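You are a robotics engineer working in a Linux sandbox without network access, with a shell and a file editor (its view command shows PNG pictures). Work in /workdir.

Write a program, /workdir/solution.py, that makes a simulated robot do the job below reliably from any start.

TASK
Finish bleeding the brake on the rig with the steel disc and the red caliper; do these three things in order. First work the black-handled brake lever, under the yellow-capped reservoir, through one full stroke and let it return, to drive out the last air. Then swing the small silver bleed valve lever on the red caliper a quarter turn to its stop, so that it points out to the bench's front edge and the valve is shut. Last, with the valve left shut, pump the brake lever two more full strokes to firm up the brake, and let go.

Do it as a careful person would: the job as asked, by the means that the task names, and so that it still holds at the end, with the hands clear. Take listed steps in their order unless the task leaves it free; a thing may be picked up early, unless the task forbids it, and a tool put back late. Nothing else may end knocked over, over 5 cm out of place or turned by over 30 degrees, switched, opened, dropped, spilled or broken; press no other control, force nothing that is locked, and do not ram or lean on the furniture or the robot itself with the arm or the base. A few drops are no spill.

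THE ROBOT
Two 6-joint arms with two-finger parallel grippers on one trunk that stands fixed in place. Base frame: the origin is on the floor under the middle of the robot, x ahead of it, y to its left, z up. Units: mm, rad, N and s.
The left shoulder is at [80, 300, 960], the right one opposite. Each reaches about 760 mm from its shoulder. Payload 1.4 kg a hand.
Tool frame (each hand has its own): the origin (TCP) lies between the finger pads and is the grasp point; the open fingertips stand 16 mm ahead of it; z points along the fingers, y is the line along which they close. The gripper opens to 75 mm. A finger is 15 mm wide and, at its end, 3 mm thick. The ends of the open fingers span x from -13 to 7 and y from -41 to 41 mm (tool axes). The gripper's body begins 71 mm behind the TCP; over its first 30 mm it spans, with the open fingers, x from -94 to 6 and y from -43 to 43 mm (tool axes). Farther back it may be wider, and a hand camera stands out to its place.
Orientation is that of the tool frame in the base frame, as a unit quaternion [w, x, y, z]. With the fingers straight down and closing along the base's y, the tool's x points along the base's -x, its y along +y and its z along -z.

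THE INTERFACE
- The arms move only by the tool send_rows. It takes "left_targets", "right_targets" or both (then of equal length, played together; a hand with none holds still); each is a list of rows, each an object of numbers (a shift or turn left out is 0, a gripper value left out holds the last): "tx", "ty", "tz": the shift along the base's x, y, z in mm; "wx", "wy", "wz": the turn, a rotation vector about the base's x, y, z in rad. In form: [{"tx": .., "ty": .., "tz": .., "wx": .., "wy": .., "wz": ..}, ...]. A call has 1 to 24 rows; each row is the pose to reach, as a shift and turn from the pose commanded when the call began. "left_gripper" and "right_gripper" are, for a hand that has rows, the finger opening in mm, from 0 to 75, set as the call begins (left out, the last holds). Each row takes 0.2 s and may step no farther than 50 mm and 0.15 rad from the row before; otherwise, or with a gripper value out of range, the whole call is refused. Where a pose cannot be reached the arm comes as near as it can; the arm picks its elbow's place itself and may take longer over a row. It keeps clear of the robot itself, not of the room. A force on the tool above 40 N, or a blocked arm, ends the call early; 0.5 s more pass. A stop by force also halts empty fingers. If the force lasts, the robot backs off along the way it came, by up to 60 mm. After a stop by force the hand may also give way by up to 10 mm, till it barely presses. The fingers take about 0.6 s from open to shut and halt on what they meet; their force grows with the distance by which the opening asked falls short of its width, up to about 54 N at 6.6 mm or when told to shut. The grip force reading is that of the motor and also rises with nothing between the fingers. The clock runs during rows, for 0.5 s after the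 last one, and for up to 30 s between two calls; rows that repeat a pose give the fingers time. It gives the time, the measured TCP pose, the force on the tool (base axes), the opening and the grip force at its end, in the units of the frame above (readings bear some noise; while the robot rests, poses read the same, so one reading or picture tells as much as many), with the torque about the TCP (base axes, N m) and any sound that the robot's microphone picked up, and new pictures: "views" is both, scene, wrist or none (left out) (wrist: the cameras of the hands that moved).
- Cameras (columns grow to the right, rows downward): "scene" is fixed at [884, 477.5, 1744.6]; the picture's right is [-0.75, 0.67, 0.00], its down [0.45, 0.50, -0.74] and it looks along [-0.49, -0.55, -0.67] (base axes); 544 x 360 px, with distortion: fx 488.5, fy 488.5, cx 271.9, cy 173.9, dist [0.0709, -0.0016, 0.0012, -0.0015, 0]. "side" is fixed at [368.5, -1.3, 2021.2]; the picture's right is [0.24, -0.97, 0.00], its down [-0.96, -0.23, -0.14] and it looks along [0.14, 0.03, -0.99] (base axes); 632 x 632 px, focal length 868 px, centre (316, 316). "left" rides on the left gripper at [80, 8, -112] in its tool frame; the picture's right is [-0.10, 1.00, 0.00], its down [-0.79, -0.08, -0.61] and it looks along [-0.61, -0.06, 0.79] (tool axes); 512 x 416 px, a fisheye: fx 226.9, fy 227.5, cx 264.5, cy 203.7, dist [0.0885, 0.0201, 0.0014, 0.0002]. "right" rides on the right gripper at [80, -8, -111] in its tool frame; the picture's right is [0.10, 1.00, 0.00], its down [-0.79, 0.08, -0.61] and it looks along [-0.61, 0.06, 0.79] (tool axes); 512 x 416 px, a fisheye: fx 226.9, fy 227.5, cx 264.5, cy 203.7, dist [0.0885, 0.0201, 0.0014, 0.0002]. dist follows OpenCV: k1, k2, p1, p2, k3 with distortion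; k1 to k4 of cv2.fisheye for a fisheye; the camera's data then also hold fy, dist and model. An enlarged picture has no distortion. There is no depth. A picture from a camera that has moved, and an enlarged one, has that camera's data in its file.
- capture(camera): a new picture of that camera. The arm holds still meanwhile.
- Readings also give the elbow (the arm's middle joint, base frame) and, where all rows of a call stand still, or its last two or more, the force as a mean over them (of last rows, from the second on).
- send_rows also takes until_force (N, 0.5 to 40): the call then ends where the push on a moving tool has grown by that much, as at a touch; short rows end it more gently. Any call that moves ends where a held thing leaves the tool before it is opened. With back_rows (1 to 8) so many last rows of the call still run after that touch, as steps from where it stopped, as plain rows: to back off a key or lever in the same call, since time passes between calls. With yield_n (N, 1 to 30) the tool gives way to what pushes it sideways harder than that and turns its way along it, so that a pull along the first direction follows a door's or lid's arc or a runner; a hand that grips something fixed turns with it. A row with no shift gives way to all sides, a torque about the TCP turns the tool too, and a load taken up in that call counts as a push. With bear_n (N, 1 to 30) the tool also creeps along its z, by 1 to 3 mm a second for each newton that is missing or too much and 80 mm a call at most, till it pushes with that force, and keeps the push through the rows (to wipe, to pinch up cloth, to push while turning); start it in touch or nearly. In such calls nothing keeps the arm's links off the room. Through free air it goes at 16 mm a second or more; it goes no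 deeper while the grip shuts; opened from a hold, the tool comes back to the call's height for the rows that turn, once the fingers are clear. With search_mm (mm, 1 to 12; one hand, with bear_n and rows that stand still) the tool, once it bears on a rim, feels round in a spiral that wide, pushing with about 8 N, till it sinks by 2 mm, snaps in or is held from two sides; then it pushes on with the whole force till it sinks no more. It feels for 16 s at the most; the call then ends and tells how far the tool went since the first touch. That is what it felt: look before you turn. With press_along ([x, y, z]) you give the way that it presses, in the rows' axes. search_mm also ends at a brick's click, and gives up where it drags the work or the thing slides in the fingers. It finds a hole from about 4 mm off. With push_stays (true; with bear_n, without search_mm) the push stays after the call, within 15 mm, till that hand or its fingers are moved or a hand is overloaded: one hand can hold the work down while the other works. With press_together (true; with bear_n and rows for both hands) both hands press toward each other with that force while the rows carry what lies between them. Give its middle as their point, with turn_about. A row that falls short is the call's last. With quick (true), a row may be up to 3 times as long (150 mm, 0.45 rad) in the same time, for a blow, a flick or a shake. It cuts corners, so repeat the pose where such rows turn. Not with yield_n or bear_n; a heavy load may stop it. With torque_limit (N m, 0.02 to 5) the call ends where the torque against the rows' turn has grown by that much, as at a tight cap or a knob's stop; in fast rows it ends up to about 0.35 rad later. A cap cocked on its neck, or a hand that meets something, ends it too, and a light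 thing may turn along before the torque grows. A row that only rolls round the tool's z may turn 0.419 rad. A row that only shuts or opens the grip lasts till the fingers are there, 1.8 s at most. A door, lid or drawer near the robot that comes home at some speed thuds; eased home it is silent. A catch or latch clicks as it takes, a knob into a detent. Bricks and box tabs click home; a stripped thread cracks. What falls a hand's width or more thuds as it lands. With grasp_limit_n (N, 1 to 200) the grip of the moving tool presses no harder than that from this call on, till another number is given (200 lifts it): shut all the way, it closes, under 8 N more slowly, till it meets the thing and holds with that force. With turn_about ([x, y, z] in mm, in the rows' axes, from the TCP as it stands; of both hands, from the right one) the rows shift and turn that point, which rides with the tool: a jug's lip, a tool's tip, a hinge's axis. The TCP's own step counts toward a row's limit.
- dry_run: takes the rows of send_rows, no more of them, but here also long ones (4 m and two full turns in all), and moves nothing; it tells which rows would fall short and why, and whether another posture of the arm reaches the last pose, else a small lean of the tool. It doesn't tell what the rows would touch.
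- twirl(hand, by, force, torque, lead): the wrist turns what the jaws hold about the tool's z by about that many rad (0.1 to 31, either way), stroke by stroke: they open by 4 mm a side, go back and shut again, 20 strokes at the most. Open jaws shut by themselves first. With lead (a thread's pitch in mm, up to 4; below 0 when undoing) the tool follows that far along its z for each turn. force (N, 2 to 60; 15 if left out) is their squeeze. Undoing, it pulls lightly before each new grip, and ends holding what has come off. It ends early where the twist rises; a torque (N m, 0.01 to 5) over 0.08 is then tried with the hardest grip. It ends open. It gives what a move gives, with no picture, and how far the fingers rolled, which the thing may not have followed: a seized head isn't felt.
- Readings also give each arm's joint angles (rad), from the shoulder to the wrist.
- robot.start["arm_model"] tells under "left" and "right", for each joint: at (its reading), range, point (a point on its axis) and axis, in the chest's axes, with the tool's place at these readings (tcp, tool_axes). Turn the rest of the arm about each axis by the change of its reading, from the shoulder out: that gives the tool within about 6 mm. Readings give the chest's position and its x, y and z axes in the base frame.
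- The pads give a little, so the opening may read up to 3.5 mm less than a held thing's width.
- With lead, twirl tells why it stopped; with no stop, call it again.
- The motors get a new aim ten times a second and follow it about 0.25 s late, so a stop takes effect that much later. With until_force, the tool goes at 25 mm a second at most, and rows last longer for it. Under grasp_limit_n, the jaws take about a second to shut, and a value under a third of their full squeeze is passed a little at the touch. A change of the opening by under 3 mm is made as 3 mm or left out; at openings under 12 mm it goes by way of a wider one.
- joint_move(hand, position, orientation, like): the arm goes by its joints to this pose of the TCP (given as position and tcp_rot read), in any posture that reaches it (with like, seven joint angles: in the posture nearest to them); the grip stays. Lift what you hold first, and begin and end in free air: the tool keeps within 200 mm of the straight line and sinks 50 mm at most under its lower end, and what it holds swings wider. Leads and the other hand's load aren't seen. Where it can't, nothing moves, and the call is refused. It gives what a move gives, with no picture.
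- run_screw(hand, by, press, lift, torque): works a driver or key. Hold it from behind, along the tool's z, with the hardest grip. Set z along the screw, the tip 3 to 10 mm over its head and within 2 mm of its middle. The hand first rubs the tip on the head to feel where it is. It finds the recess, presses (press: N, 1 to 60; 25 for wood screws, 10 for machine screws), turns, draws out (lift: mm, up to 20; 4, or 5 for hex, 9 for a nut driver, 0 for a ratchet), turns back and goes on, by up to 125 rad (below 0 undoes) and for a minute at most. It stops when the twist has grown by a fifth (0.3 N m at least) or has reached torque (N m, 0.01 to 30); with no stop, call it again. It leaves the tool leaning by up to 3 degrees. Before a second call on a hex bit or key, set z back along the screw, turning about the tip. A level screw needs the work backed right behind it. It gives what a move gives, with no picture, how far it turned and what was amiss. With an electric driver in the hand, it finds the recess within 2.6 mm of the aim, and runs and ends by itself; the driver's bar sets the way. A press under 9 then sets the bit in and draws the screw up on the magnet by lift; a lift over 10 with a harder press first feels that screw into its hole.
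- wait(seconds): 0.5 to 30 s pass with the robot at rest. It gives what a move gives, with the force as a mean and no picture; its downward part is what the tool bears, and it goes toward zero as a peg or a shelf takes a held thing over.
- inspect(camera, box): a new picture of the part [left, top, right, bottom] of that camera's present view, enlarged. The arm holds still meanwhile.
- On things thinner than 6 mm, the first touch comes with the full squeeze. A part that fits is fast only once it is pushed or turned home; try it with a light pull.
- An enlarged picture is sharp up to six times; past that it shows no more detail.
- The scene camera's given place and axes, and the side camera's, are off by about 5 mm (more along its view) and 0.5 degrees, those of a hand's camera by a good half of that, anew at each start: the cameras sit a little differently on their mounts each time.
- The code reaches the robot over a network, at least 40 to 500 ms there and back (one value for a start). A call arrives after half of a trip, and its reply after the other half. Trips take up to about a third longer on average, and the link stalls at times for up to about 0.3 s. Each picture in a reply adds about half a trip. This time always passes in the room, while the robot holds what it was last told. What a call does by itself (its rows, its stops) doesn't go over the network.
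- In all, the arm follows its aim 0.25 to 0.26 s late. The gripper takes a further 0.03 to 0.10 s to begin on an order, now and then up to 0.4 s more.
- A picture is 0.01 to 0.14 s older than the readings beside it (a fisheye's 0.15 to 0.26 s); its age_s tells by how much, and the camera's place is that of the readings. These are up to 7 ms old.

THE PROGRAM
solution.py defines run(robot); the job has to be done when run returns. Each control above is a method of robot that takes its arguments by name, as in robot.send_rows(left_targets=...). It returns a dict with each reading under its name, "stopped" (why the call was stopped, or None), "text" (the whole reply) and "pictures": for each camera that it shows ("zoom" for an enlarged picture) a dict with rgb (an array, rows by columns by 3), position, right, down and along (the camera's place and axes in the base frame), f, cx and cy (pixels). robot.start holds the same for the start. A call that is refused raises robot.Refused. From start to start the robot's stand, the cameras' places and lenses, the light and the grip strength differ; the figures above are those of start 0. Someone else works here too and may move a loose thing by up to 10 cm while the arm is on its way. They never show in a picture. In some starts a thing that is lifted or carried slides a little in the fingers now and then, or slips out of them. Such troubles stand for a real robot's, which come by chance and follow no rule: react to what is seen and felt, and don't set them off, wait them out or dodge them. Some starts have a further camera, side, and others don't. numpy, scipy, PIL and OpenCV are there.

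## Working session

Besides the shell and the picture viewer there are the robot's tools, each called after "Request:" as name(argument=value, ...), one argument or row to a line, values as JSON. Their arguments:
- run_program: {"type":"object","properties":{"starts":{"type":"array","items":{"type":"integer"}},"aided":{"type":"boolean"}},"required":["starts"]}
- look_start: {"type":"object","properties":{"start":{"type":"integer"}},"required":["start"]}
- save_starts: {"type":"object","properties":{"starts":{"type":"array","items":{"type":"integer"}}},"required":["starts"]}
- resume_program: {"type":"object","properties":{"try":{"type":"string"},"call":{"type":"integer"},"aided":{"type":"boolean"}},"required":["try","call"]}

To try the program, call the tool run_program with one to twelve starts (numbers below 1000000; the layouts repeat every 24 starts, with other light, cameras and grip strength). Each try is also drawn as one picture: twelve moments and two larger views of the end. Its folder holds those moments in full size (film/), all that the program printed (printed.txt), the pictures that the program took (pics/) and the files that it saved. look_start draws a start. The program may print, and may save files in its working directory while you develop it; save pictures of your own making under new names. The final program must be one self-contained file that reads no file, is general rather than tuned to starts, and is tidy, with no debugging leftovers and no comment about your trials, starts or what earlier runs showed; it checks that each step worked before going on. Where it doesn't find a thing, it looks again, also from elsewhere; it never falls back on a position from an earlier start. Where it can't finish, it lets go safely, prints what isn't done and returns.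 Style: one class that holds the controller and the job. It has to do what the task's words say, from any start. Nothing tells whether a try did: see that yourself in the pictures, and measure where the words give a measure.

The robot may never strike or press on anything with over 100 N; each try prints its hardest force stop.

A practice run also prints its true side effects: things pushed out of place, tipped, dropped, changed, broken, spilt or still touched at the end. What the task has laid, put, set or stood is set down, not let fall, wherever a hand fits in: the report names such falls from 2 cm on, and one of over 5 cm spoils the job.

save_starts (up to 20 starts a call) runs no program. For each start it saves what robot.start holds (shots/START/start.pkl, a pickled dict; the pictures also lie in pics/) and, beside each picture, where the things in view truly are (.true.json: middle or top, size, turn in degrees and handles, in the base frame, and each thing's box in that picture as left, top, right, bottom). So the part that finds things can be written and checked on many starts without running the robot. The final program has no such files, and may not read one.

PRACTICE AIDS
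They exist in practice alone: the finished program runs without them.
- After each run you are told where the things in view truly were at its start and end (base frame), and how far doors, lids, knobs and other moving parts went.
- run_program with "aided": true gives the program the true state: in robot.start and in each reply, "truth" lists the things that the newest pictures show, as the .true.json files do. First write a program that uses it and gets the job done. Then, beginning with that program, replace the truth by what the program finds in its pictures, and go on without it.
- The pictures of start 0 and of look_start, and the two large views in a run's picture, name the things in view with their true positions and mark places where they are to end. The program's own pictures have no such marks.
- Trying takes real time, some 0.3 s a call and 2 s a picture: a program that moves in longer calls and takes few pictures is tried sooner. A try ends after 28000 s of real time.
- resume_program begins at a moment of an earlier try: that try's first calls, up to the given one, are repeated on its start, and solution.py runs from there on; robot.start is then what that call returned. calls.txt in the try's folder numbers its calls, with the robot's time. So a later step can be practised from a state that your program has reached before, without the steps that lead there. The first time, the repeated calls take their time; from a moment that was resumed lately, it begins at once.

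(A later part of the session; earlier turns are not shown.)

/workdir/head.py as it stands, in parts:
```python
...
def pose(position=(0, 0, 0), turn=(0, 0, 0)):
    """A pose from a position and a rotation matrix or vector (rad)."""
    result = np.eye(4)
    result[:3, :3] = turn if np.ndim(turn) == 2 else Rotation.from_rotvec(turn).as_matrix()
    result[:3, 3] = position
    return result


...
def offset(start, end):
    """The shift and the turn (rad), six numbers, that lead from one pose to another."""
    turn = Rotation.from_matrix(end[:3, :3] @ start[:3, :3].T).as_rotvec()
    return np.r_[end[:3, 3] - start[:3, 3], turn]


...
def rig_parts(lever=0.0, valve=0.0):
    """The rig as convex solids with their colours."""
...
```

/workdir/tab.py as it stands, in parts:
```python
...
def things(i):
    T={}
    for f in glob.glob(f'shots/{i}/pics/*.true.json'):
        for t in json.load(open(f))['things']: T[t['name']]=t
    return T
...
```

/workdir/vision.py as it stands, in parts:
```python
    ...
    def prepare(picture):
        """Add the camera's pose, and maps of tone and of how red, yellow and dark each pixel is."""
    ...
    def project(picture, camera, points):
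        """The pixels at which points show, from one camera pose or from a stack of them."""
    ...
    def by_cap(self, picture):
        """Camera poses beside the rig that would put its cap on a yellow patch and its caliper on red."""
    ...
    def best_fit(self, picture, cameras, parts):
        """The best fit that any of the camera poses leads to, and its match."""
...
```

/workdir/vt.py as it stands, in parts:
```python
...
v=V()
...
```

```bash
cd /workdir && cat vt.py && cat base.py && cat kin.py && cat tab.py && cat solution.py && ls runs data
```

```text
exec(open('/workdir/head.py').read()+'''class V:
    SURE_MATCH=0.65
    HEADINGS=Rotation.from_euler("z",np.arange(0,360,4)[:,None],degrees=True).as_matrix()
    random=np.random.default_rng(0)
'''+open('/workdir/vision.py').read())
import pickle,time,sys
np.set_printoptions(precision=1,suppress=True,linewidth=220)
v=V()
if __name__=='__main__':
  parts=rig_parts()
  for s in (0,1,2,7,8,10,14,20):
    vp,D=pickle.load(open(f'/workdir/data/s{s}.pkl','rb')); out=[]
    t0=time.time()
    for tag,cam,p,ps,gap in D:
        if cam not in('left','right'): continue
        p=v.prepare(p); c0=pose(-vp)@p['pose']; T0=pose(ps[0]-vp,ps[1])
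        c,q=v.best_fit(p,v.by_colour(p,c0,parts,T0[:3,3]),parts)
        e=offset(T0,c@np.linalg.inv(c0)@T0)
        out.append('%.2f %s'%(q,np.round(e[:3]).astype(int)))
    print(s,' | '.join(out),'%.1fs'%(time.time()-t0))
import numpy as np, cv2
from scipy.spatial.transform import Rotation as Rot
np.set_printoptions(precision=1,suppress=True,linewidth=200)
R0=np.diag([-1.,1,-1])
def ori(yaw,pitch,roll=0):
    return Rot.from_euler('ZY',[yaw,-pitch],degrees=True).as_matrix()@R0@Rot.from_euler('z',roll,degrees=True).as_matrix()
class C:
    def __init__(s,robot):
        s.r=robot; s.last=robot.start; s.T={}; s.upd(robot.start)
        s.cmd={h:s.pose(h) for h in ('left','right')}
    def upd(s,r):
        if 'left_position' in r: s.last=r
        for t in r.get('truth',[]): s.T[t['name']]=t
    def pose(s,h):
        q=s.last[h+'_tcp_rot']; return np.array(s.last[h+'_position']),Rot.from_quat([*q[1:],q[0]]).as_matrix()
    def rows(s,h,path,step=30,rstep=0.12,n=None):
        p0,Rz=s.cmd[h]; p,R=p0,Rz; rows=[]
        for P,Q in path:
            w=Rot.from_matrix(Q@R.T).as_rotvec()
            k=n or max(1,int(np.ceil(max(np.linalg.norm(P-p)/step,np.linalg.norm(w)/rstep))))
            for i in range(1,k+1):
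                d=p+(P-p)*i/k-p0; ww=Rot.from_matrix(Rot.from_rotvec(w*i/k).as_matrix()@R@Rz.T).as_rotvec()
                rows.append(dict(zip(('tx','ty','tz','wx','wy','wz'),map(float,[*d,*ww]))))
            p,R=P,Q
        return rows
    def go(s,h,path,grip=None,step=30,n=None,**kw):
        path=[(np.array(p,float),R) for p,R in path]
        kw[h+'_targets']=s.rows(h,path,step,n=n)
        if grip is not None: kw[h+'_gripper']=grip
        r=s.r.send_rows(**kw); s.upd(r); s.cmd[h]=path[-1]
        if r['stopped']: print('STOP',r['stopped']); s.cmd[h]=s.pose(h)
        for k in r:
            if 'reach' in k or 'sound' in k or 'hear' in k: print(k,r[k])
        return r
    def show(s,h,tag=''):
        p,R=s.pose(h); L=s.last
        print(tag,'t%.1f'%L['time_s'],'p',p,'err',p-s.cmd[h][0],'rot',np.degrees(Rot.from_matrix(R@s.cmd[h][1].T).as_rotvec()),'F',np.array(L[h+'_wrist_force']),'gap',L[h+'_finger_gap'],'lever',s.T['brake lever']['now'],'valve',s.T['bleed valve lever']['now'],'gauge',s.T.get('brake bleeding rig gauge needle',{}).get('now'))
import numpy as np,pickle
from scipy.spatial.transform import Rotation as Rot
from scipy.optimize import least_squares
S=pickle.load(open('/workdir/shots/0/start.pkl','rb')); AM=S['arm_model']; CH=np.array([0,0,960.])
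def fk(h,q,pts=False):
    m=AM[h]; R=np.eye(3); t=np.zeros(3); P=[]
    for i in range(7):
        a=np.array(m['axis'][i]); p=np.array(m['point'][i]); P.append(R@p+t+CH)
        if not a.any(): continue
        Ri=Rot.from_rotvec(a/np.linalg.norm(a)*(q[i]-m['at'][i])).as_matrix()
        t=t+R@(p-Ri@p); R=R@Ri
    out=(R@np.array(m['tcp'])+t+CH, R@np.array(m['tool_axes']).T)
    return out+(P,) if pts else out
R0=np.diag([-1.,1,-1])
def ori(yaw,pitch,roll=0):
    return Rot.from_euler('ZY',[yaw,-pitch],degrees=True).as_matrix()@R0@Rot.from_euler('z',roll,degrees=True).as_matrix()
def ik(h,p,R,q0=None):
    m=AM[h]; idx=[0,1,3,4,5,6]; rg=np.array(m['range'])[idx]
    q=np.array(m['at'] if q0 is None else q0,float)
    def f(x):
        q[idx]=x; pp,RR=fk(h,q); return np.r_[pp-p,200*Rot.from_matrix(RR@R.T).as_rotvec()]
    r=least_squares(f,np.clip(q[idx],rg[:,0]+1e-3,rg[:,1]-1e-3),bounds=(rg[:,0],rg[:,1]))
    q[idx]=r.x
    return q.copy(),np.linalg.norm(r.fun),np.min(np.minimum(r.x-rg[:,0],rg[:,1]-r.x))
if __name__=='__main__':
    print('lever')
    for ly in (65,165):
        for z in (1150,1085,1020):
            print(ly,z,' '.join('%d:%s'%(pt,(lambda r:'%.2f'%r[2] if r[1]<1 else 'X')(ik('left',np.array([490,ly,z]),ori(0,pt)))) for pt in range(20,95,10)))
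    print('valve')
    for vy in (-170,-70):
        for a,yaws in ((90,(90,75,60,45)),(45,(45,30,15)),(0,(20,0,-15,-30))):
            for yw in yaws:
                for z in (1090,1140):
                    p=np.array([650-65*np.cos(np.radians(a)),vy-65*np.sin(np.radians(a)),z])
                    print(vy,a,yw,z,' '.join('%d:%s'%(pt,(lambda r:'%.2f'%r[2] if r[1]<1 else 'X')(ik('right',p,ori(yw,pt)))) for pt in range(40,115,10)),end=' | ')
                print()
import json,glob,pickle,sys,os
import numpy as np
def things(i):
    T={}
    for f in glob.glob(f'shots/{i}/pics/*.true.json'):
        for t in json.load(open(f))['things']: T[t['name']]=t
    return T
if __name__=='__main__':
  for i in sorted(int(x) for x in os.listdir('shots')):
    if len(sys.argv)>1 and i<int(sys.argv[1]): continue
    T=things(i)
    s=pickle.load(open(f'shots/{i}/start.pkl','rb'))
    P=s['pictures']
    g=lambda n,k:T[n][k] if n in T else None
    print(i,g('brake lever','pivot'),g('brake lever','axis'),g('bleed valve lever','pivot'),g('bleed valve lever','now'),np.round(P['side']['position']) if 'side' in P else None,P['side']['rgb'].shape[:2] if 'side' in P else None,P['scene']['rgb'].shape[:2],round(P['scene']['f']),P['left']['rgb'].shape[:2],round(P['left']['f']),P['left'].get('model'),np.round(s['left_position']))
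import numpy as np, cv2
from scipy.spatial.transform import Rotation as Rot
np.set_printoptions(precision=1,suppress=True,linewidth=200)
R0=np.diag([-1.,1,-1])
def ori(yaw,pitch,roll=0):
    return Rot.from_euler('ZY',[yaw,-pitch],degrees=True).as_matrix()@R0@Rot.from_euler('z',roll,degrees=True).as_matrix()
class C:
    def __init__(s,robot):
        s.r=robot; s.last=robot.start; s.T={}; s.upd(robot.start)
        s.cmd={h:s.pose(h) for h in ('left','right')}
    def upd(s,r):
        if 'left_position' in r: s.last=r
        for t in r.get('truth',[]): s.T[t['name']]=t
    def pose(s,h):
        q=s.last[h+'_tcp_rot']; return np.array(s.last[h+'_position']),Rot.from_quat([*q[1:],q[0]]).as_matrix()
    def rows(s,h,path,step=30,rstep=0.12,n=None):
        p0,Rz=s.cmd[h]; p,R=p0,Rz; rows=[]
        for P,Q in path:
            w=Rot.from_matrix(Q@R.T).as_rotvec()
            k=n or max(1,int(np.ceil(max(np.linalg.norm(P-p)/step,np.linalg.norm(w)/rstep))))
            for i in range(1,k+1):
                d=p+(P-p)*i/k-p0; ww=Rot.from_matrix(Rot.from_rotvec(w*i/k).as_matrix()@R@Rz.T).as_rotvec()
                rows.append(dict(zip(('tx','ty','tz','wx','wy','wz'),map(float,[*d,*ww]))))
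            p,R=P,Q
        return rows
    def go(s,h,path,grip=None,step=30,n=None,**kw):
        path=[(np.array(p,float),R) for p,R in path]
        kw[h+'_targets']=s.rows(h,path,step,n=n)
        if grip is not None: kw[h+'_gripper']=grip
        r=s.r.send_rows(**kw); s.upd(r); s.cmd[h]=path[-1]
        if r['stopped']: print('STOP',r['stopped']); s.cmd[h]=s.pose(h)
        for k in r:
            if 'reach' in k or 'sound' in k or 'hear' in k: print(k,r[k])
        return r
    def show(s,h,tag=''):
        p,R=s.pose(h); L=s.last
        print(tag,'t%.1f'%L['time_s'],'p',p,'err',p-s.cmd[h][0],'rot',np.degrees(Rot.from_matrix(R@s.cmd[h][1].T).as_rotvec()),'F',np.array(L[h+'_wrist_force']),'gap',L[h+'_finger_gap'],'lever',s.T['brake lever']['now'],'valve',s.T['bleed valve lever']['now'],'gauge',s.T.get('brake bleeding rig gauge needle',{}).get('now'))
def proj(p,X):
    d=np.array(X,float)-p['position']
    return p['cx']+p['f']*(d@p['right'])/(d@p['along']), p['cy']+p['f']*(d@p['down'])/(d@p['along'])
def run(robot):
    import pickle
    c=C(robot); D=[]
    lp=np.array(c.T['brake lever']['pivot']); vp=np.array(c.T['bleed valve lever']['pivot'])
    def look(h,tag):
        r=robot.capture(camera=h); D.append((tag,h,r['pictures'][h],c.pose(h) if h in('left','right') else None,c.last.get(h+'_finger_gap')))
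    def zoom(cam,X,h,tag):
        p=robot.start['pictures'][cam]
        u,v=proj(p,X); r=h*p['f']/np.linalg.norm(X-p['position']); H,W=p['rgb'].shape[:2]
        box=[int(max(0,u-r)),int(max(0,v-r)),int(min(W,u+r)),int(min(H,v+r))]
        if box[2]-box[0]>20 and box[3]-box[1]>20: D.append((tag,cam,robot.inspect(camera=cam,box=box)['pictures']['zoom'],None,None))
    for cam in ('side','scene'):
        D.append(('start',cam,robot.start['pictures'][cam],None,None))
        zoom(cam,(lp+vp)/2+[-20,0,-60],220,'zoom')
    c.go('left',[([380,300,980],ori(0,10)),([370,300,1100],ori(0,45)),([380,280,1200],ori(-20,60))]); look('left','survey')
    c.go('right',[([380,-300,980],ori(0,10)),([370,-300,1100],ori(0,45)),([380,-280,1200],ori(20,60))]); look('right','survey')
    look('scene','raised')
    c.go('left',[(lp+[-170,0,100],ori(0,48))]); look('left','lever_pre')
    c.go('left',[(lp+[-150,0,70],ori(0,46))]); look('left','lever_near')
    c.go('left',[(lp+[-170,0,100],ori(0,48)),([380,280,1200],ori(-20,60))])
    c.go('right',[(vp+[-110,-100,70],ori(30,65))],grip=55); look('right','valve_far')
    c.go('right',[(vp+[-35,-105,40],ori(55,78))]); look('right','valve_pre')
    c.go('right',[(vp+[-25,-110,5],ori(58,80))]); look('right','valve_level')
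    pickle.dump((vp,D),open('data_%d.pkl'%(int(abs(robot.start['pictures']['scene']['position'][0])*10)),'wb'))
data:
s0.pkl
s1.pkl
s10.pkl
s14.pkl
s2.pkl
s20.pkl
s7.pkl
s8.pkl

runs:
003_start16
004_start16
005_start16
006_start0
006_start1
006_start10
006_start14
006_start2
006_start20
006_start7
006_start8
```

View /workdir/start0/pics/000_scene.png

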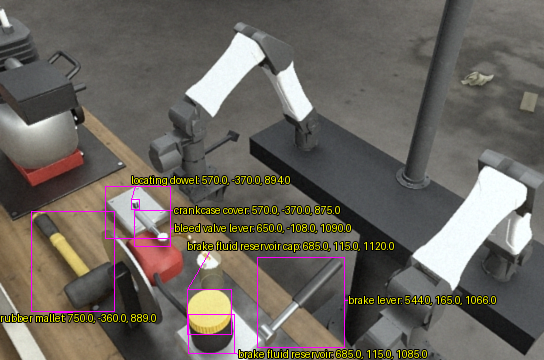

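```bash
cd /workdir && python3 -c "
import pickle,numpy as np,cv2
rows=[]
for s in (0,7):
    vp,D=pickle.load(open(f'data/s{s}.pkl','rb'))
    ims=[cv2.resize(p['rgb'],(400,325)) for tag,cam,p,ps,g in D if cam in('left','right')]
    print([tag for tag,cam,p,ps,g in D if cam in('left','right')])
    ims.append(np.zeros_like(ims[0]))
    rows+= [np.hstack(ims[:4]),np.hstack(ims[4:])]
cv2.imwrite('m.jpg',np.vstack(rows)[...,::-1])
"; nproc; python3 -c "
import pickle
S=pickle.load(open('/workdir/shots/0/start.pkl','rb'))
print(S.keys()); print(S['arm_model']); print(S['text'][:3000])"
```

```text
['survey', 'survey', 'lever_pre', 'lever_near', 'valve_far', 'valve_pre', 'valve_level']
['survey', 'survey', 'lever_pre', 'lever_near', 'valve_far', 'valve_pre', 'valve_level']
2
dict_keys(['stopped', 'text', 'time_s', 'left_position', 'left_tcp_rot', 'left_wrist_force', 'left_torque', 'left_finger_gap', 'left_gripper_force', 'left_joint angles', 'left_elbow', 'right_position', 'right_tcp_rot', 'right_wrist_force', 'right_torque', 'right_finger_gap', 'right_gripper_force', 'right_joint angles', 'right_elbow', 'chest position', 'chest axes', 'pictures', 'arm_model'])
{'left': {'at': [-0.00419, 0.46565, 0.0, 1.62769, 1.04493, 1.57743, -0.00489], 'range': [[-2.58309, 3.01942], [-1.53589, 2.05949], [0.0, 0.0], [0.03491, 3.05433], [-1.53589, 1.53589], [0.03491, 3.10669], [-2.05949, 2.05949]], 'point': [[60.0, 300.0, -40.9], [80.0, 300.1, 0.0], [80.0, 300.1, 0.0], [198.5, 300.6, 235.9], [440.8, 301.6, 165.6], [480.5, 301.8, 91.7], [441.1, 301.9, 56.3]], 'axis': [[0.0, 0.0, -1.0], [-0.0043, 1.0, 0.0], [0.0, 0.0, 0.0], [-0.0043, 1.0, 0.0], [-0.0043, 1.0, 0.0], [1.0, 0.0043, 0.0033], [-0.0032, -0.0066, 1.0]], 'slides': [False, False, False, False, False, False, False], 'tcp': [397.6, 302.8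, -74.8], 'tool_axes': [[-1.0, 0.0007, -0.0032], [0.0006, 1.0, 0.0066], [0.0032, 0.0066, -1.0]]}, 'right': {'at': [-0.00087, 0.46775, 0.0, 1.62822, 1.04475, 1.5783, -0.00506], 'range': [[-2.58309, 3.01942], [-1.53589, 2.05949], [0.0, 0.0], [0.03491, 3.05433], [-1.53589, 1.53589], [0.03491, 3.10669], [-2.05949, 2.05949]], 'point': [[60.0, -300.0, -40.9], [80.0, -300.0, 0.0], [80.0, -300.0, 0.0], [199.0, -300.1, 235.6], [441.1, -300.3, 164.7], [480.7, -300.3, 90.7], [441.2, -300.6, 55.4]], 'axis': [[0.0, 0.0, 1.0], [0.0008, 1.0, 0.0], [0.0, 0.0, 0.0], [0.0008, 1.0, 0.0], [0.0008, 1.0, 0.0], [-1.0, 0.0008, -0.0008], [0.0007, -0.0075, -1.0]], 'slides': [False, False, False, False, False, False, False], 'tcp': [397.3, -301.8, -75.6], 'tool_axes': [[-1.0, -0.0043, -0.0007], [-0.0042, 1.0, -0.0075], [0.0007, -0.0075, -1.0]]}}
time_s: 0.0
left_position: [397.6, 302.8, 885.1]
left_tcp_rot: [0.002, 0.0, 1.0, 0.004]
left_wrist_force: [0.0, -0.1, -0.2]
left_torque: [0.01, 0.0, 0.0]
left_finger_gap: 75.0
left_gripper_force: 0.0
left_joint angles: [-0.003, 0.466, 0.0, 1.628, 1.045, 1.578, -0.005]
left_elbow: [198.8, 301.0, 1196.1]
right_position: [397.4, -301.6, 884.5]
right_tcp_rot: [0.0, -0.002, 1.0, -0.003]
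right_wrist_force: [-0.4, 0.5, 0.5]
right_torque: [-0.02, -0.01, 0.0]
right_finger_gap: 75.0
right_gripper_force: 0.0
right_joint angles: [0.0, 0.468, 0.0, 1.628, 1.045, 1.578, -0.005]
right_elbow: [199.1, -300.0, 1195.8]
chest position: [-0.1, -0.1, 959.8]
chest axes: [[1.0, 0.0, 0.0], [0.0, 1.0, 0.0], [0.0, 0.0, 1.0]]
```

View /workdir/m.jpg

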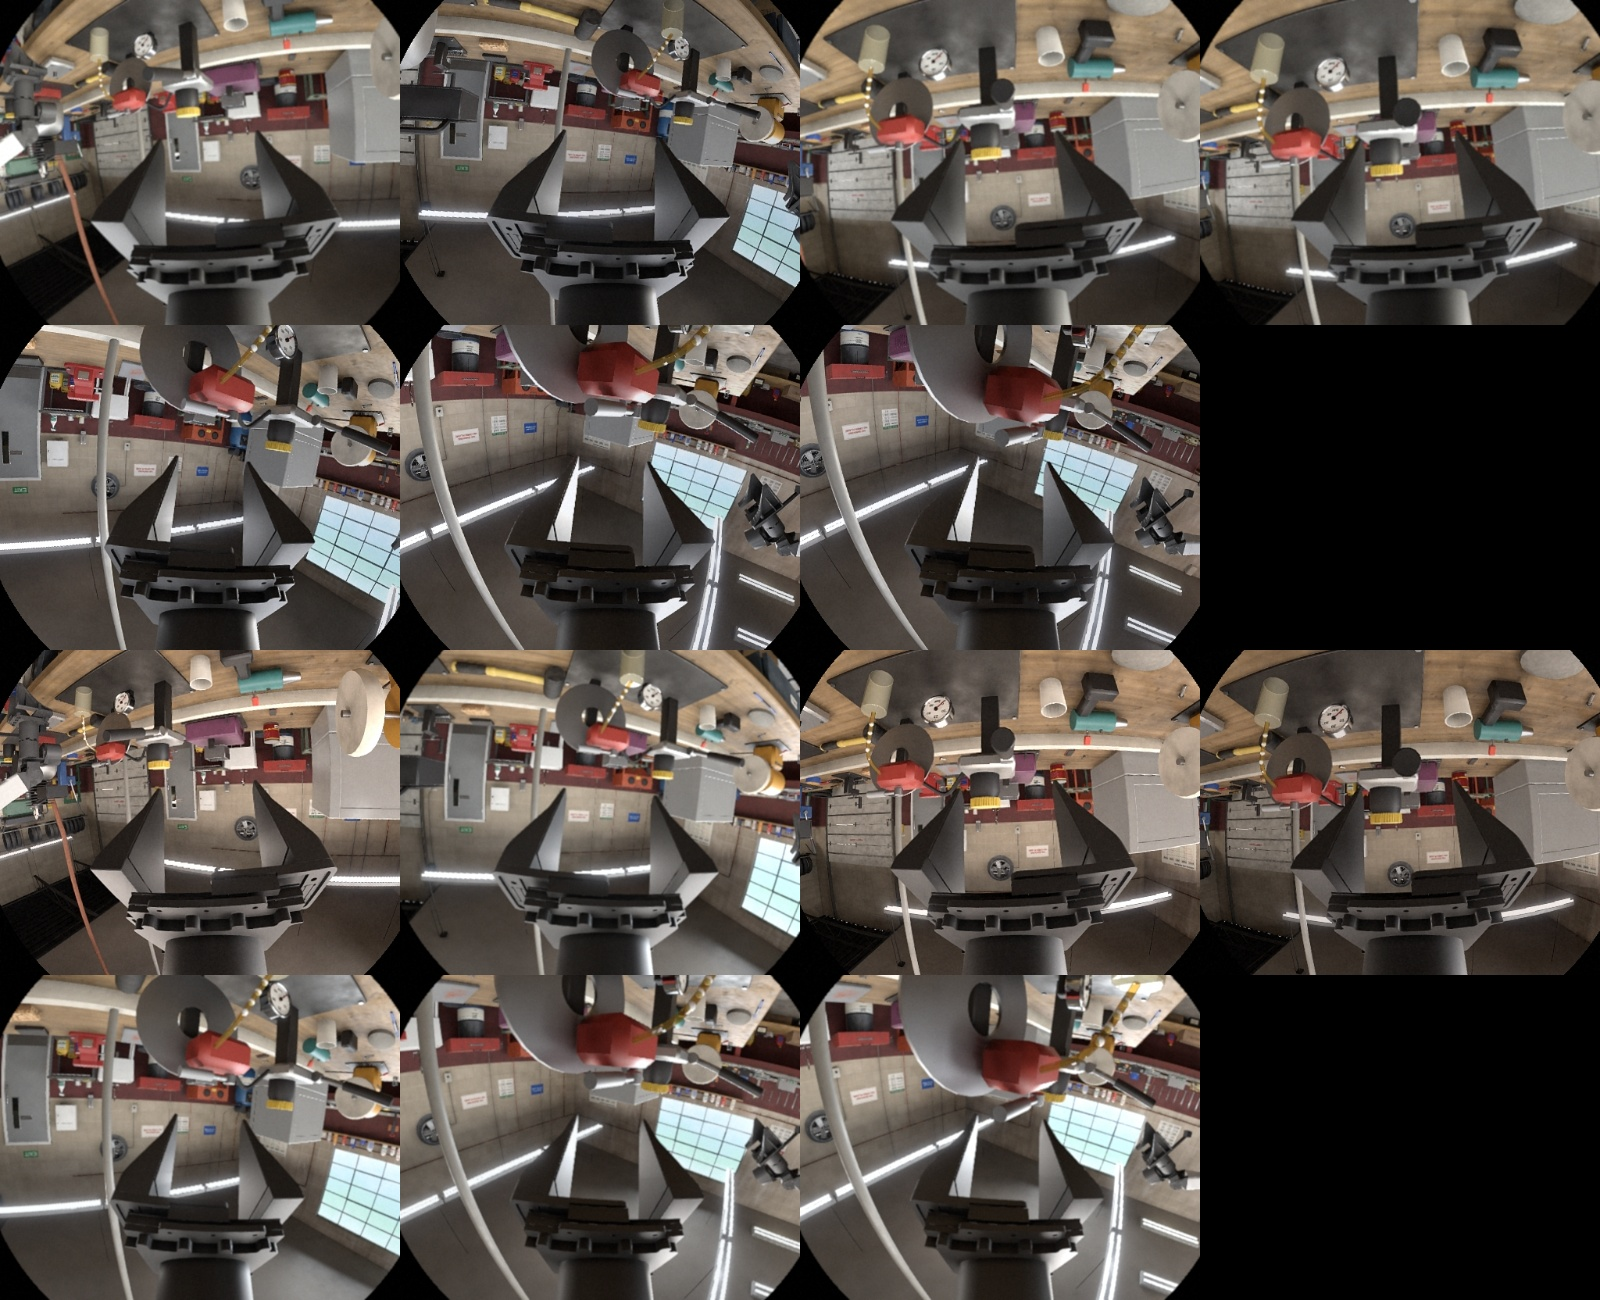

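```bash
cd /workdir && cat > gt.py <<'EOF'
from vt import *
from tab import things
parts=rig_parts()
def test(p,vp):
    p=v.prepare(p); t0=time.time()
    cams=v.by_cap(p)
    c,q=v.best_fit(p,cams,parts)
    if c is None: return 'none n=%d'%len(cams)
    rig=p['pose']@np.linalg.inv(c)
    e=offset(pose(vp),rig)
    return '%.2f n%d %s %s %.1fs'%(q,len(cams),np.round(e[:3]).astype(int),np.degrees(e[3:]),time.time()-t0)
if sys.argv[1]=='fix':
  for i in range(40):
    S=pickle.load(open(f'shots/{i}/start.pkl','rb')); vp=np.array(things(i)['bleed valve lever']['pivot'])
    print(i,' | '.join(test(S['pictures'][k],vp) for k in ('scene','side')))
else:
  for s in (0,1,2,7,8,10,14,20):
    vp,D=pickle.load(open(f'/workdir/data/s{s}.pkl','rb'))
    print(s,' | '.join(cam+' '+test(p,vp) for tag,cam,p,ps,gap in D if tag in('survey',)))
EOF
python3 gt.py hand; python3 gt.py fix
```

```text
0 left 0.75 n3 [-13  -6   0] [ 0.  -0.4 -2.1] 0.1s | right 0.40 n4 [-33 -27   3] [ 1.   2.1 -1.9] 0.2s
1 left 0.57 n5 [14 -9 -8] [-3.5  3.6 -0.1] 0.3s | right 0.78 n4 [ 6  2 27] [ 1.1 -2.5  0. ] 0.1s
2 left 0.36 n3 [ -14 -668 -167] [  0.2   0.4 127.3] 0.2s | right 0.78 n3 [ 4 -8 -2] [ 0.1  0.8 -1.6] 0.1s
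7 left 0.84 n5 [-11  -1 -16] [ 2.4 -1.1 -1.7] 0.1s | right 0.27 n3 [-42  -8  25] [ 0.  -0.7 -3.3] 0.2s
8 left 0.78 n3 [ 17   8 -10] [0.7 0.4 1.1] 0.1s | right 0.78 n4 [-4 16  7] [1.9 0.7 1.6] 0.2s
10 left 0.81 n4 [ -4  -5 -25] [ 0.7  1.9 -0.7] 0.1s | right 0.34 n4 [-26 -21  14] [ 0.3 -1.2 -5.8] 0.2s
14 left 0.82 n4 [ -7 -10  14] [-1.4 -0.4 -1.2] 0.1s | right 0.39 n4 [-21 -12  11] [ 1.4 -0.6 -3.2] 0.3s
20 left 0.31 n2 [-24  20  11] [-0.4 -4.3  5.6] 0.1s | right 0.46 n3 [27 -8 -8] [-1.8 -1.3  7.2] 0.2s
0 0.21 n1 [ -33 -159 -287] [  -0.7    1.4 -118.4] 0.1s | 0.44 n4 [ 10   0 -10] [ 0.1 -0.1  1.9] 0.3s
1 0.32 n2 [ 84  39 -48] [-0.7 -0.5  1.2] 0.1s | 0.22 n3 [  25  -61 -159] [-0.2 -1.4 -3.8] 0.2s
2 0.26 n1 [-2008   291  -390] [   0.5    0.4 -111.4] 0.1s | 0.85 n1 [ 0  3 -1] [-0.1  0.1  0.1] 0.1s
3 0.39 n2 [ 31 -42 -69] [-1.1  1.1 -3.6] 0.1s | 0.44 n2 [ 6  7 -6] [0.8 1.  2.2] 0.2s
4 0.73 n2 [11 13  5] [ 0.2 -0.6  1. ] 0.1s | 0.92 n4 [0 9 5] [ 0.1 -0.1  0. ] 0.2s
5 0.63 n4 [-12  -3   9] [ 0.5 -0.4  0.4] 0.2s | 0.91 n2 [-5  1  6] [ 0.1  0.1 -0.3] 0.1s
6 0.40 n3 [ 60 -70 -96] [-1.4  0.8 -2.9] 0.1s | 0.87 n3 [4 1 5] [ 0.  -0.3 -0.1] 0.1s
7 0.35 n2 [-54 -56  79] [1.8 1.  1.1] 0.1s | 0.89 n4 [ 0 -1  1] [-0.4 -0.1  0.1] 0.2s
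8 0.74 n3 [  5  -4 -10] [0.  0.2 0.1] 0.1s | 0.22 n3 [ 102  -31 -200] [-0.2 -0.5 -1.3] 0.2s
9 0.34 n3 [ 35 -25 -64] [ 0.1  0.5 -4. ] 0.1s | 0.31 n4 [-28 -27  68] [ 0.8 -0.3 -0.6] 0.4s
10 0.67 n5 [ -8   9 -10] [ 0.4 -0.1  0.3] 0.1s | 0.89 n1 [7 7 9] [ 0.1 -0.5 -0.2] 0.1s
11 0.63 n4 [ 11 -26 -17] [-1.3  0.7 -1.9] 0.2s | 0.89 n2 [6 4 3] [ 0.4 -0.3 -0. ] 0.1s
12 0.83 n1 [11  6  0] [ 0.1 -0.2 -0.1] 0.1s | 0.37 n3 [-21  -3  41] [-1.4 -0.7 -0.5] 0.2s
13 0.64 n4 [ 3  8 -3] [ 0.  -0.1 -0.1] 0.2s | 0.32 n2 [-25 -16  65] [ 0.2 -1.1  0.4] 0.2s
14 0.72 n2 [-1  3 -1] [ 0.1  0.1 -0.1] 0.1s | 0.88 n3 [ 5 -8  0] [-0.4 -0.3 -0.1] 0.1s
15 0.68 n3 [-1  9  4] [ 0.5 -0.1 -0. ] 0.1s | 0.90 n2 [ 1  2 -3] [ 0.  -0.1  0.1] 0.2s
16 0.84 n3 [ 8 -7 -8] [-0.7 -0.5  0.2] 0.1s | 0.47 n1 [  9  -5 -62] [ 0.6 -0.8 -0.2] 0.1s
17 0.53 n3 [ 28 -30 -54] [-1.2  1.  -2.7] 0.1s | 0.26 n1 [ 33  -2 -94] [-0.2 -0.1 -4. ] 0.1s
18 0.80 n2 [-7 -6  9] [-0.6  0.3  0.1] 0.1s | 0.32 n2 [-23  -3  59] [-0.3  0.3  0. ] 0.2s
19 0.66 n2 [  3 -26 -41] [-1.1  0.8 -2.2] 0.1s | 0.90 n3 [ 3 -3 -4] [-0.2 -0.1  0.2] 0.2s
20 0.66 n1 [ 17 -33 -34] [-0.2  0.3 -0.5] 0.1s | 0.88 n1 [-1 -2 -5] [-0.1  0.1  0.1] 0.1s
21 0.40 n2 [ 68 -58 -60] [-1.3  0.6 -7.1] 0.1s | 0.33 n1 [-23 -25  50] [-0.  -0.1  0.2] 0.1s
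22 0.15 n1 [154 -55 413] [  1.5  -0.4 -16.5] 0.1s | 0.85 n3 [-3  7 -8] [-0.   0.4  0.1] 0.1s
23 0.33 n1 [-34  53  57] [ 0.5 -1.5  2.8] 0.1s | 0.84 n4 [3 2 3] [-0.2  0.  -0.1] 0.1s
24 0.88 n3 [4 7 2] [ 0.2 -0.2  0.1] 0.1s | 0.22 n4 [  9 -13  18] [ 0.1 -0.4  3.9] 0.3s
25 0.75 n2 [ 0 -2 -2] [ 0.2  0.1 -0.2] 0.1s | 0.24 n1 [  66  -13 -114] [1.6 0.7 3.2] 0.1s
26 0.59 n1 [ -7 -24  13] [ 1.  -0.1  1.2] 0.1s | 0.88 n2 [ 4 -2  1] [-0.2 -0.  -0.1] 0.1s
27 0.37 n2 [  34  -35 -102] [-0.3  0.7 -3.5] 0.1s | 0.55 n3 [ 0 -1 -4] [0.2 0.3 1.1] 0.2s
28 0.64 n1 [ 13 -31 -21] [-0.9  0.3 -2.7] 0.1s | 0.37 n3 [ 2 -5 20] [0.2 1.  1.8] 0.2s
29 0.17 n1 [-100 1130  -27] [  1.   -1.7 -70.3] 0.1s | 0.87 n4 [-2  2  3] [-0.2 -0.   0. ] 0.2s
30 0.71 n3 [ 10 -10 -10] [-0.8  0.2 -0.4] 0.1s | 0.92 n3 [ 2 -6  0] [-0.4 -0.2 -0.2] 0.1s
31 0.32 n3 [ 39 -47 -85] [-0.6 -0.9 -0.5] 0.2s | 0.84 n3 [ 3 -4 -5] [-0.2  0.   0. ] 0.1s
32 0.65 n3 [-1 -7  2] [ 0.1 -0.2  1.3] 0.1s | 0.89 n3 [-3  3  2] [-0.1  0.1  0.3] 0.1s
33 0.77 n3 [-6  5 -2] [0.2 0.1 0.5] 0.1s | 0.54 n5 [0 4 0] [0.2 0.3 1.1] 0.4s
34 0.72 n1 [ 8  4 10] [ 0.4 -0.5  0.4] 0.1s | 0.89 n2 [ 1  4 -1] [ 0.1 -0.1  0.1] 0.1s
35 0.47 n3 [  2 -20   9] [ 1.2 -0.4  4.5] 0.2s | 0.21 n2 [  398 -1541 -1981] [ 2.5  2.9 96.5] 0.2s
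36 0.24 n1 [ -234 -1063 -1176] [ -0.2  -0.3 -40.3] 0.1s | 0.82 n2 [-2  0  0] [ 0.2  0.1 -0.2] 0.1s
37 0.77 n3 [ -5  -6 -10] [-0.2  0.4  0.3] 0.1s | 0.91 n3 [3 4 1] [ 0.1 -0.1  0.3] 0.2s
38 0.82 n1 [-9 -6  3] [-0.   0.2 -0.6] 0.1s | 0.32 n3 [-12  -1  36] [ 0.2 -0.6  1.9] 0.2s
39 0.68 n2 [-8 14 -4] [0.5 0.2 1.3] 0.1s | 0.89 n3 [-7  1  0] [-0.   0.3  0.1] 0.2s
```

```bash
cd /workdir && python3 -c "
from vt import *
ims=[]
for s,k in ((0,0),(0,1),(7,0),(1,6)):
    vp,D=pickle.load(open(f'data/s{s}.pkl','rb'))
    tag,cam,p,ps,g=[d for d in D if d[1] in('left','right')][k]
    T=pose(ps[0],ps[1]); p=v.prepare(p); c=np.linalg.inv(T)@p['pose']
    print(cam,g,c.round(3).tolist(),p['rgb'].shape,p['f'],p['cx'],p['cy'])
    im=(255*(p['rgb']/255.)**0.6).astype(np.uint8)
    x0,y0=90,140; S=2.4
    im=cv2.resize(im[y0:y0+230,x0:x0+360],None,fx=S,fy=S,interpolation=cv2.INTER_CUBIC)
    pts=np.array([[x,sg*(g/2+dy),16] for x in (-13,-7.5,0,7) for sg in (-1,1) for dy in (0,3)]+[[0,0,0]])
    for u,w in v.project(p,c,pts): cv2.circle(im,(int((u-x0+.5)*S),int((w-y0+.5)*S)),2,(255,0,0),-1)
    ims.append(im)
cv2.imwrite('m.jpg',np.vstack([np.hstack(ims[:2]),np.hstack(ims[2:])])[...,::-1])
"
```

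```text
left 75.0 [[-0.097, -0.788, -0.609, 78.701], [0.995, -0.076, -0.06, 7.796], [0.001, -0.612, 0.791, -111.78], [0.0, 0.0, 0.0, 1.0]] (416, 512, 3) 226.9 264.5 203.7
right 75.0 [[0.098, -0.786, -0.61, 78.911], [0.995, 0.076, 0.061, -8.51], [-0.001, -0.613, 0.79, -112.515], [0.0, 0.0, 0.0, 1.0]] (416, 512, 3) 226.9 264.5 203.7
left 75.0 [[-0.097, -0.787, -0.609, 79.528], [0.995, -0.077, -0.059, 8.088], [-0.001, -0.612, 0.791, -111.723], [0.0, 0.0, 0.0, 1.0]] (416, 512, 3) 226.9 264.5 203.7
right 55.0 [[0.098, -0.786, -0.61, 79.181], [0.995, 0.077, 0.061, -7.595], [-0.001, -0.613, 0.79, -111.377], [0.0, 0.0, 0.0, 1.0]] (416, 512, 3) 226.9 264.5 203.7
```

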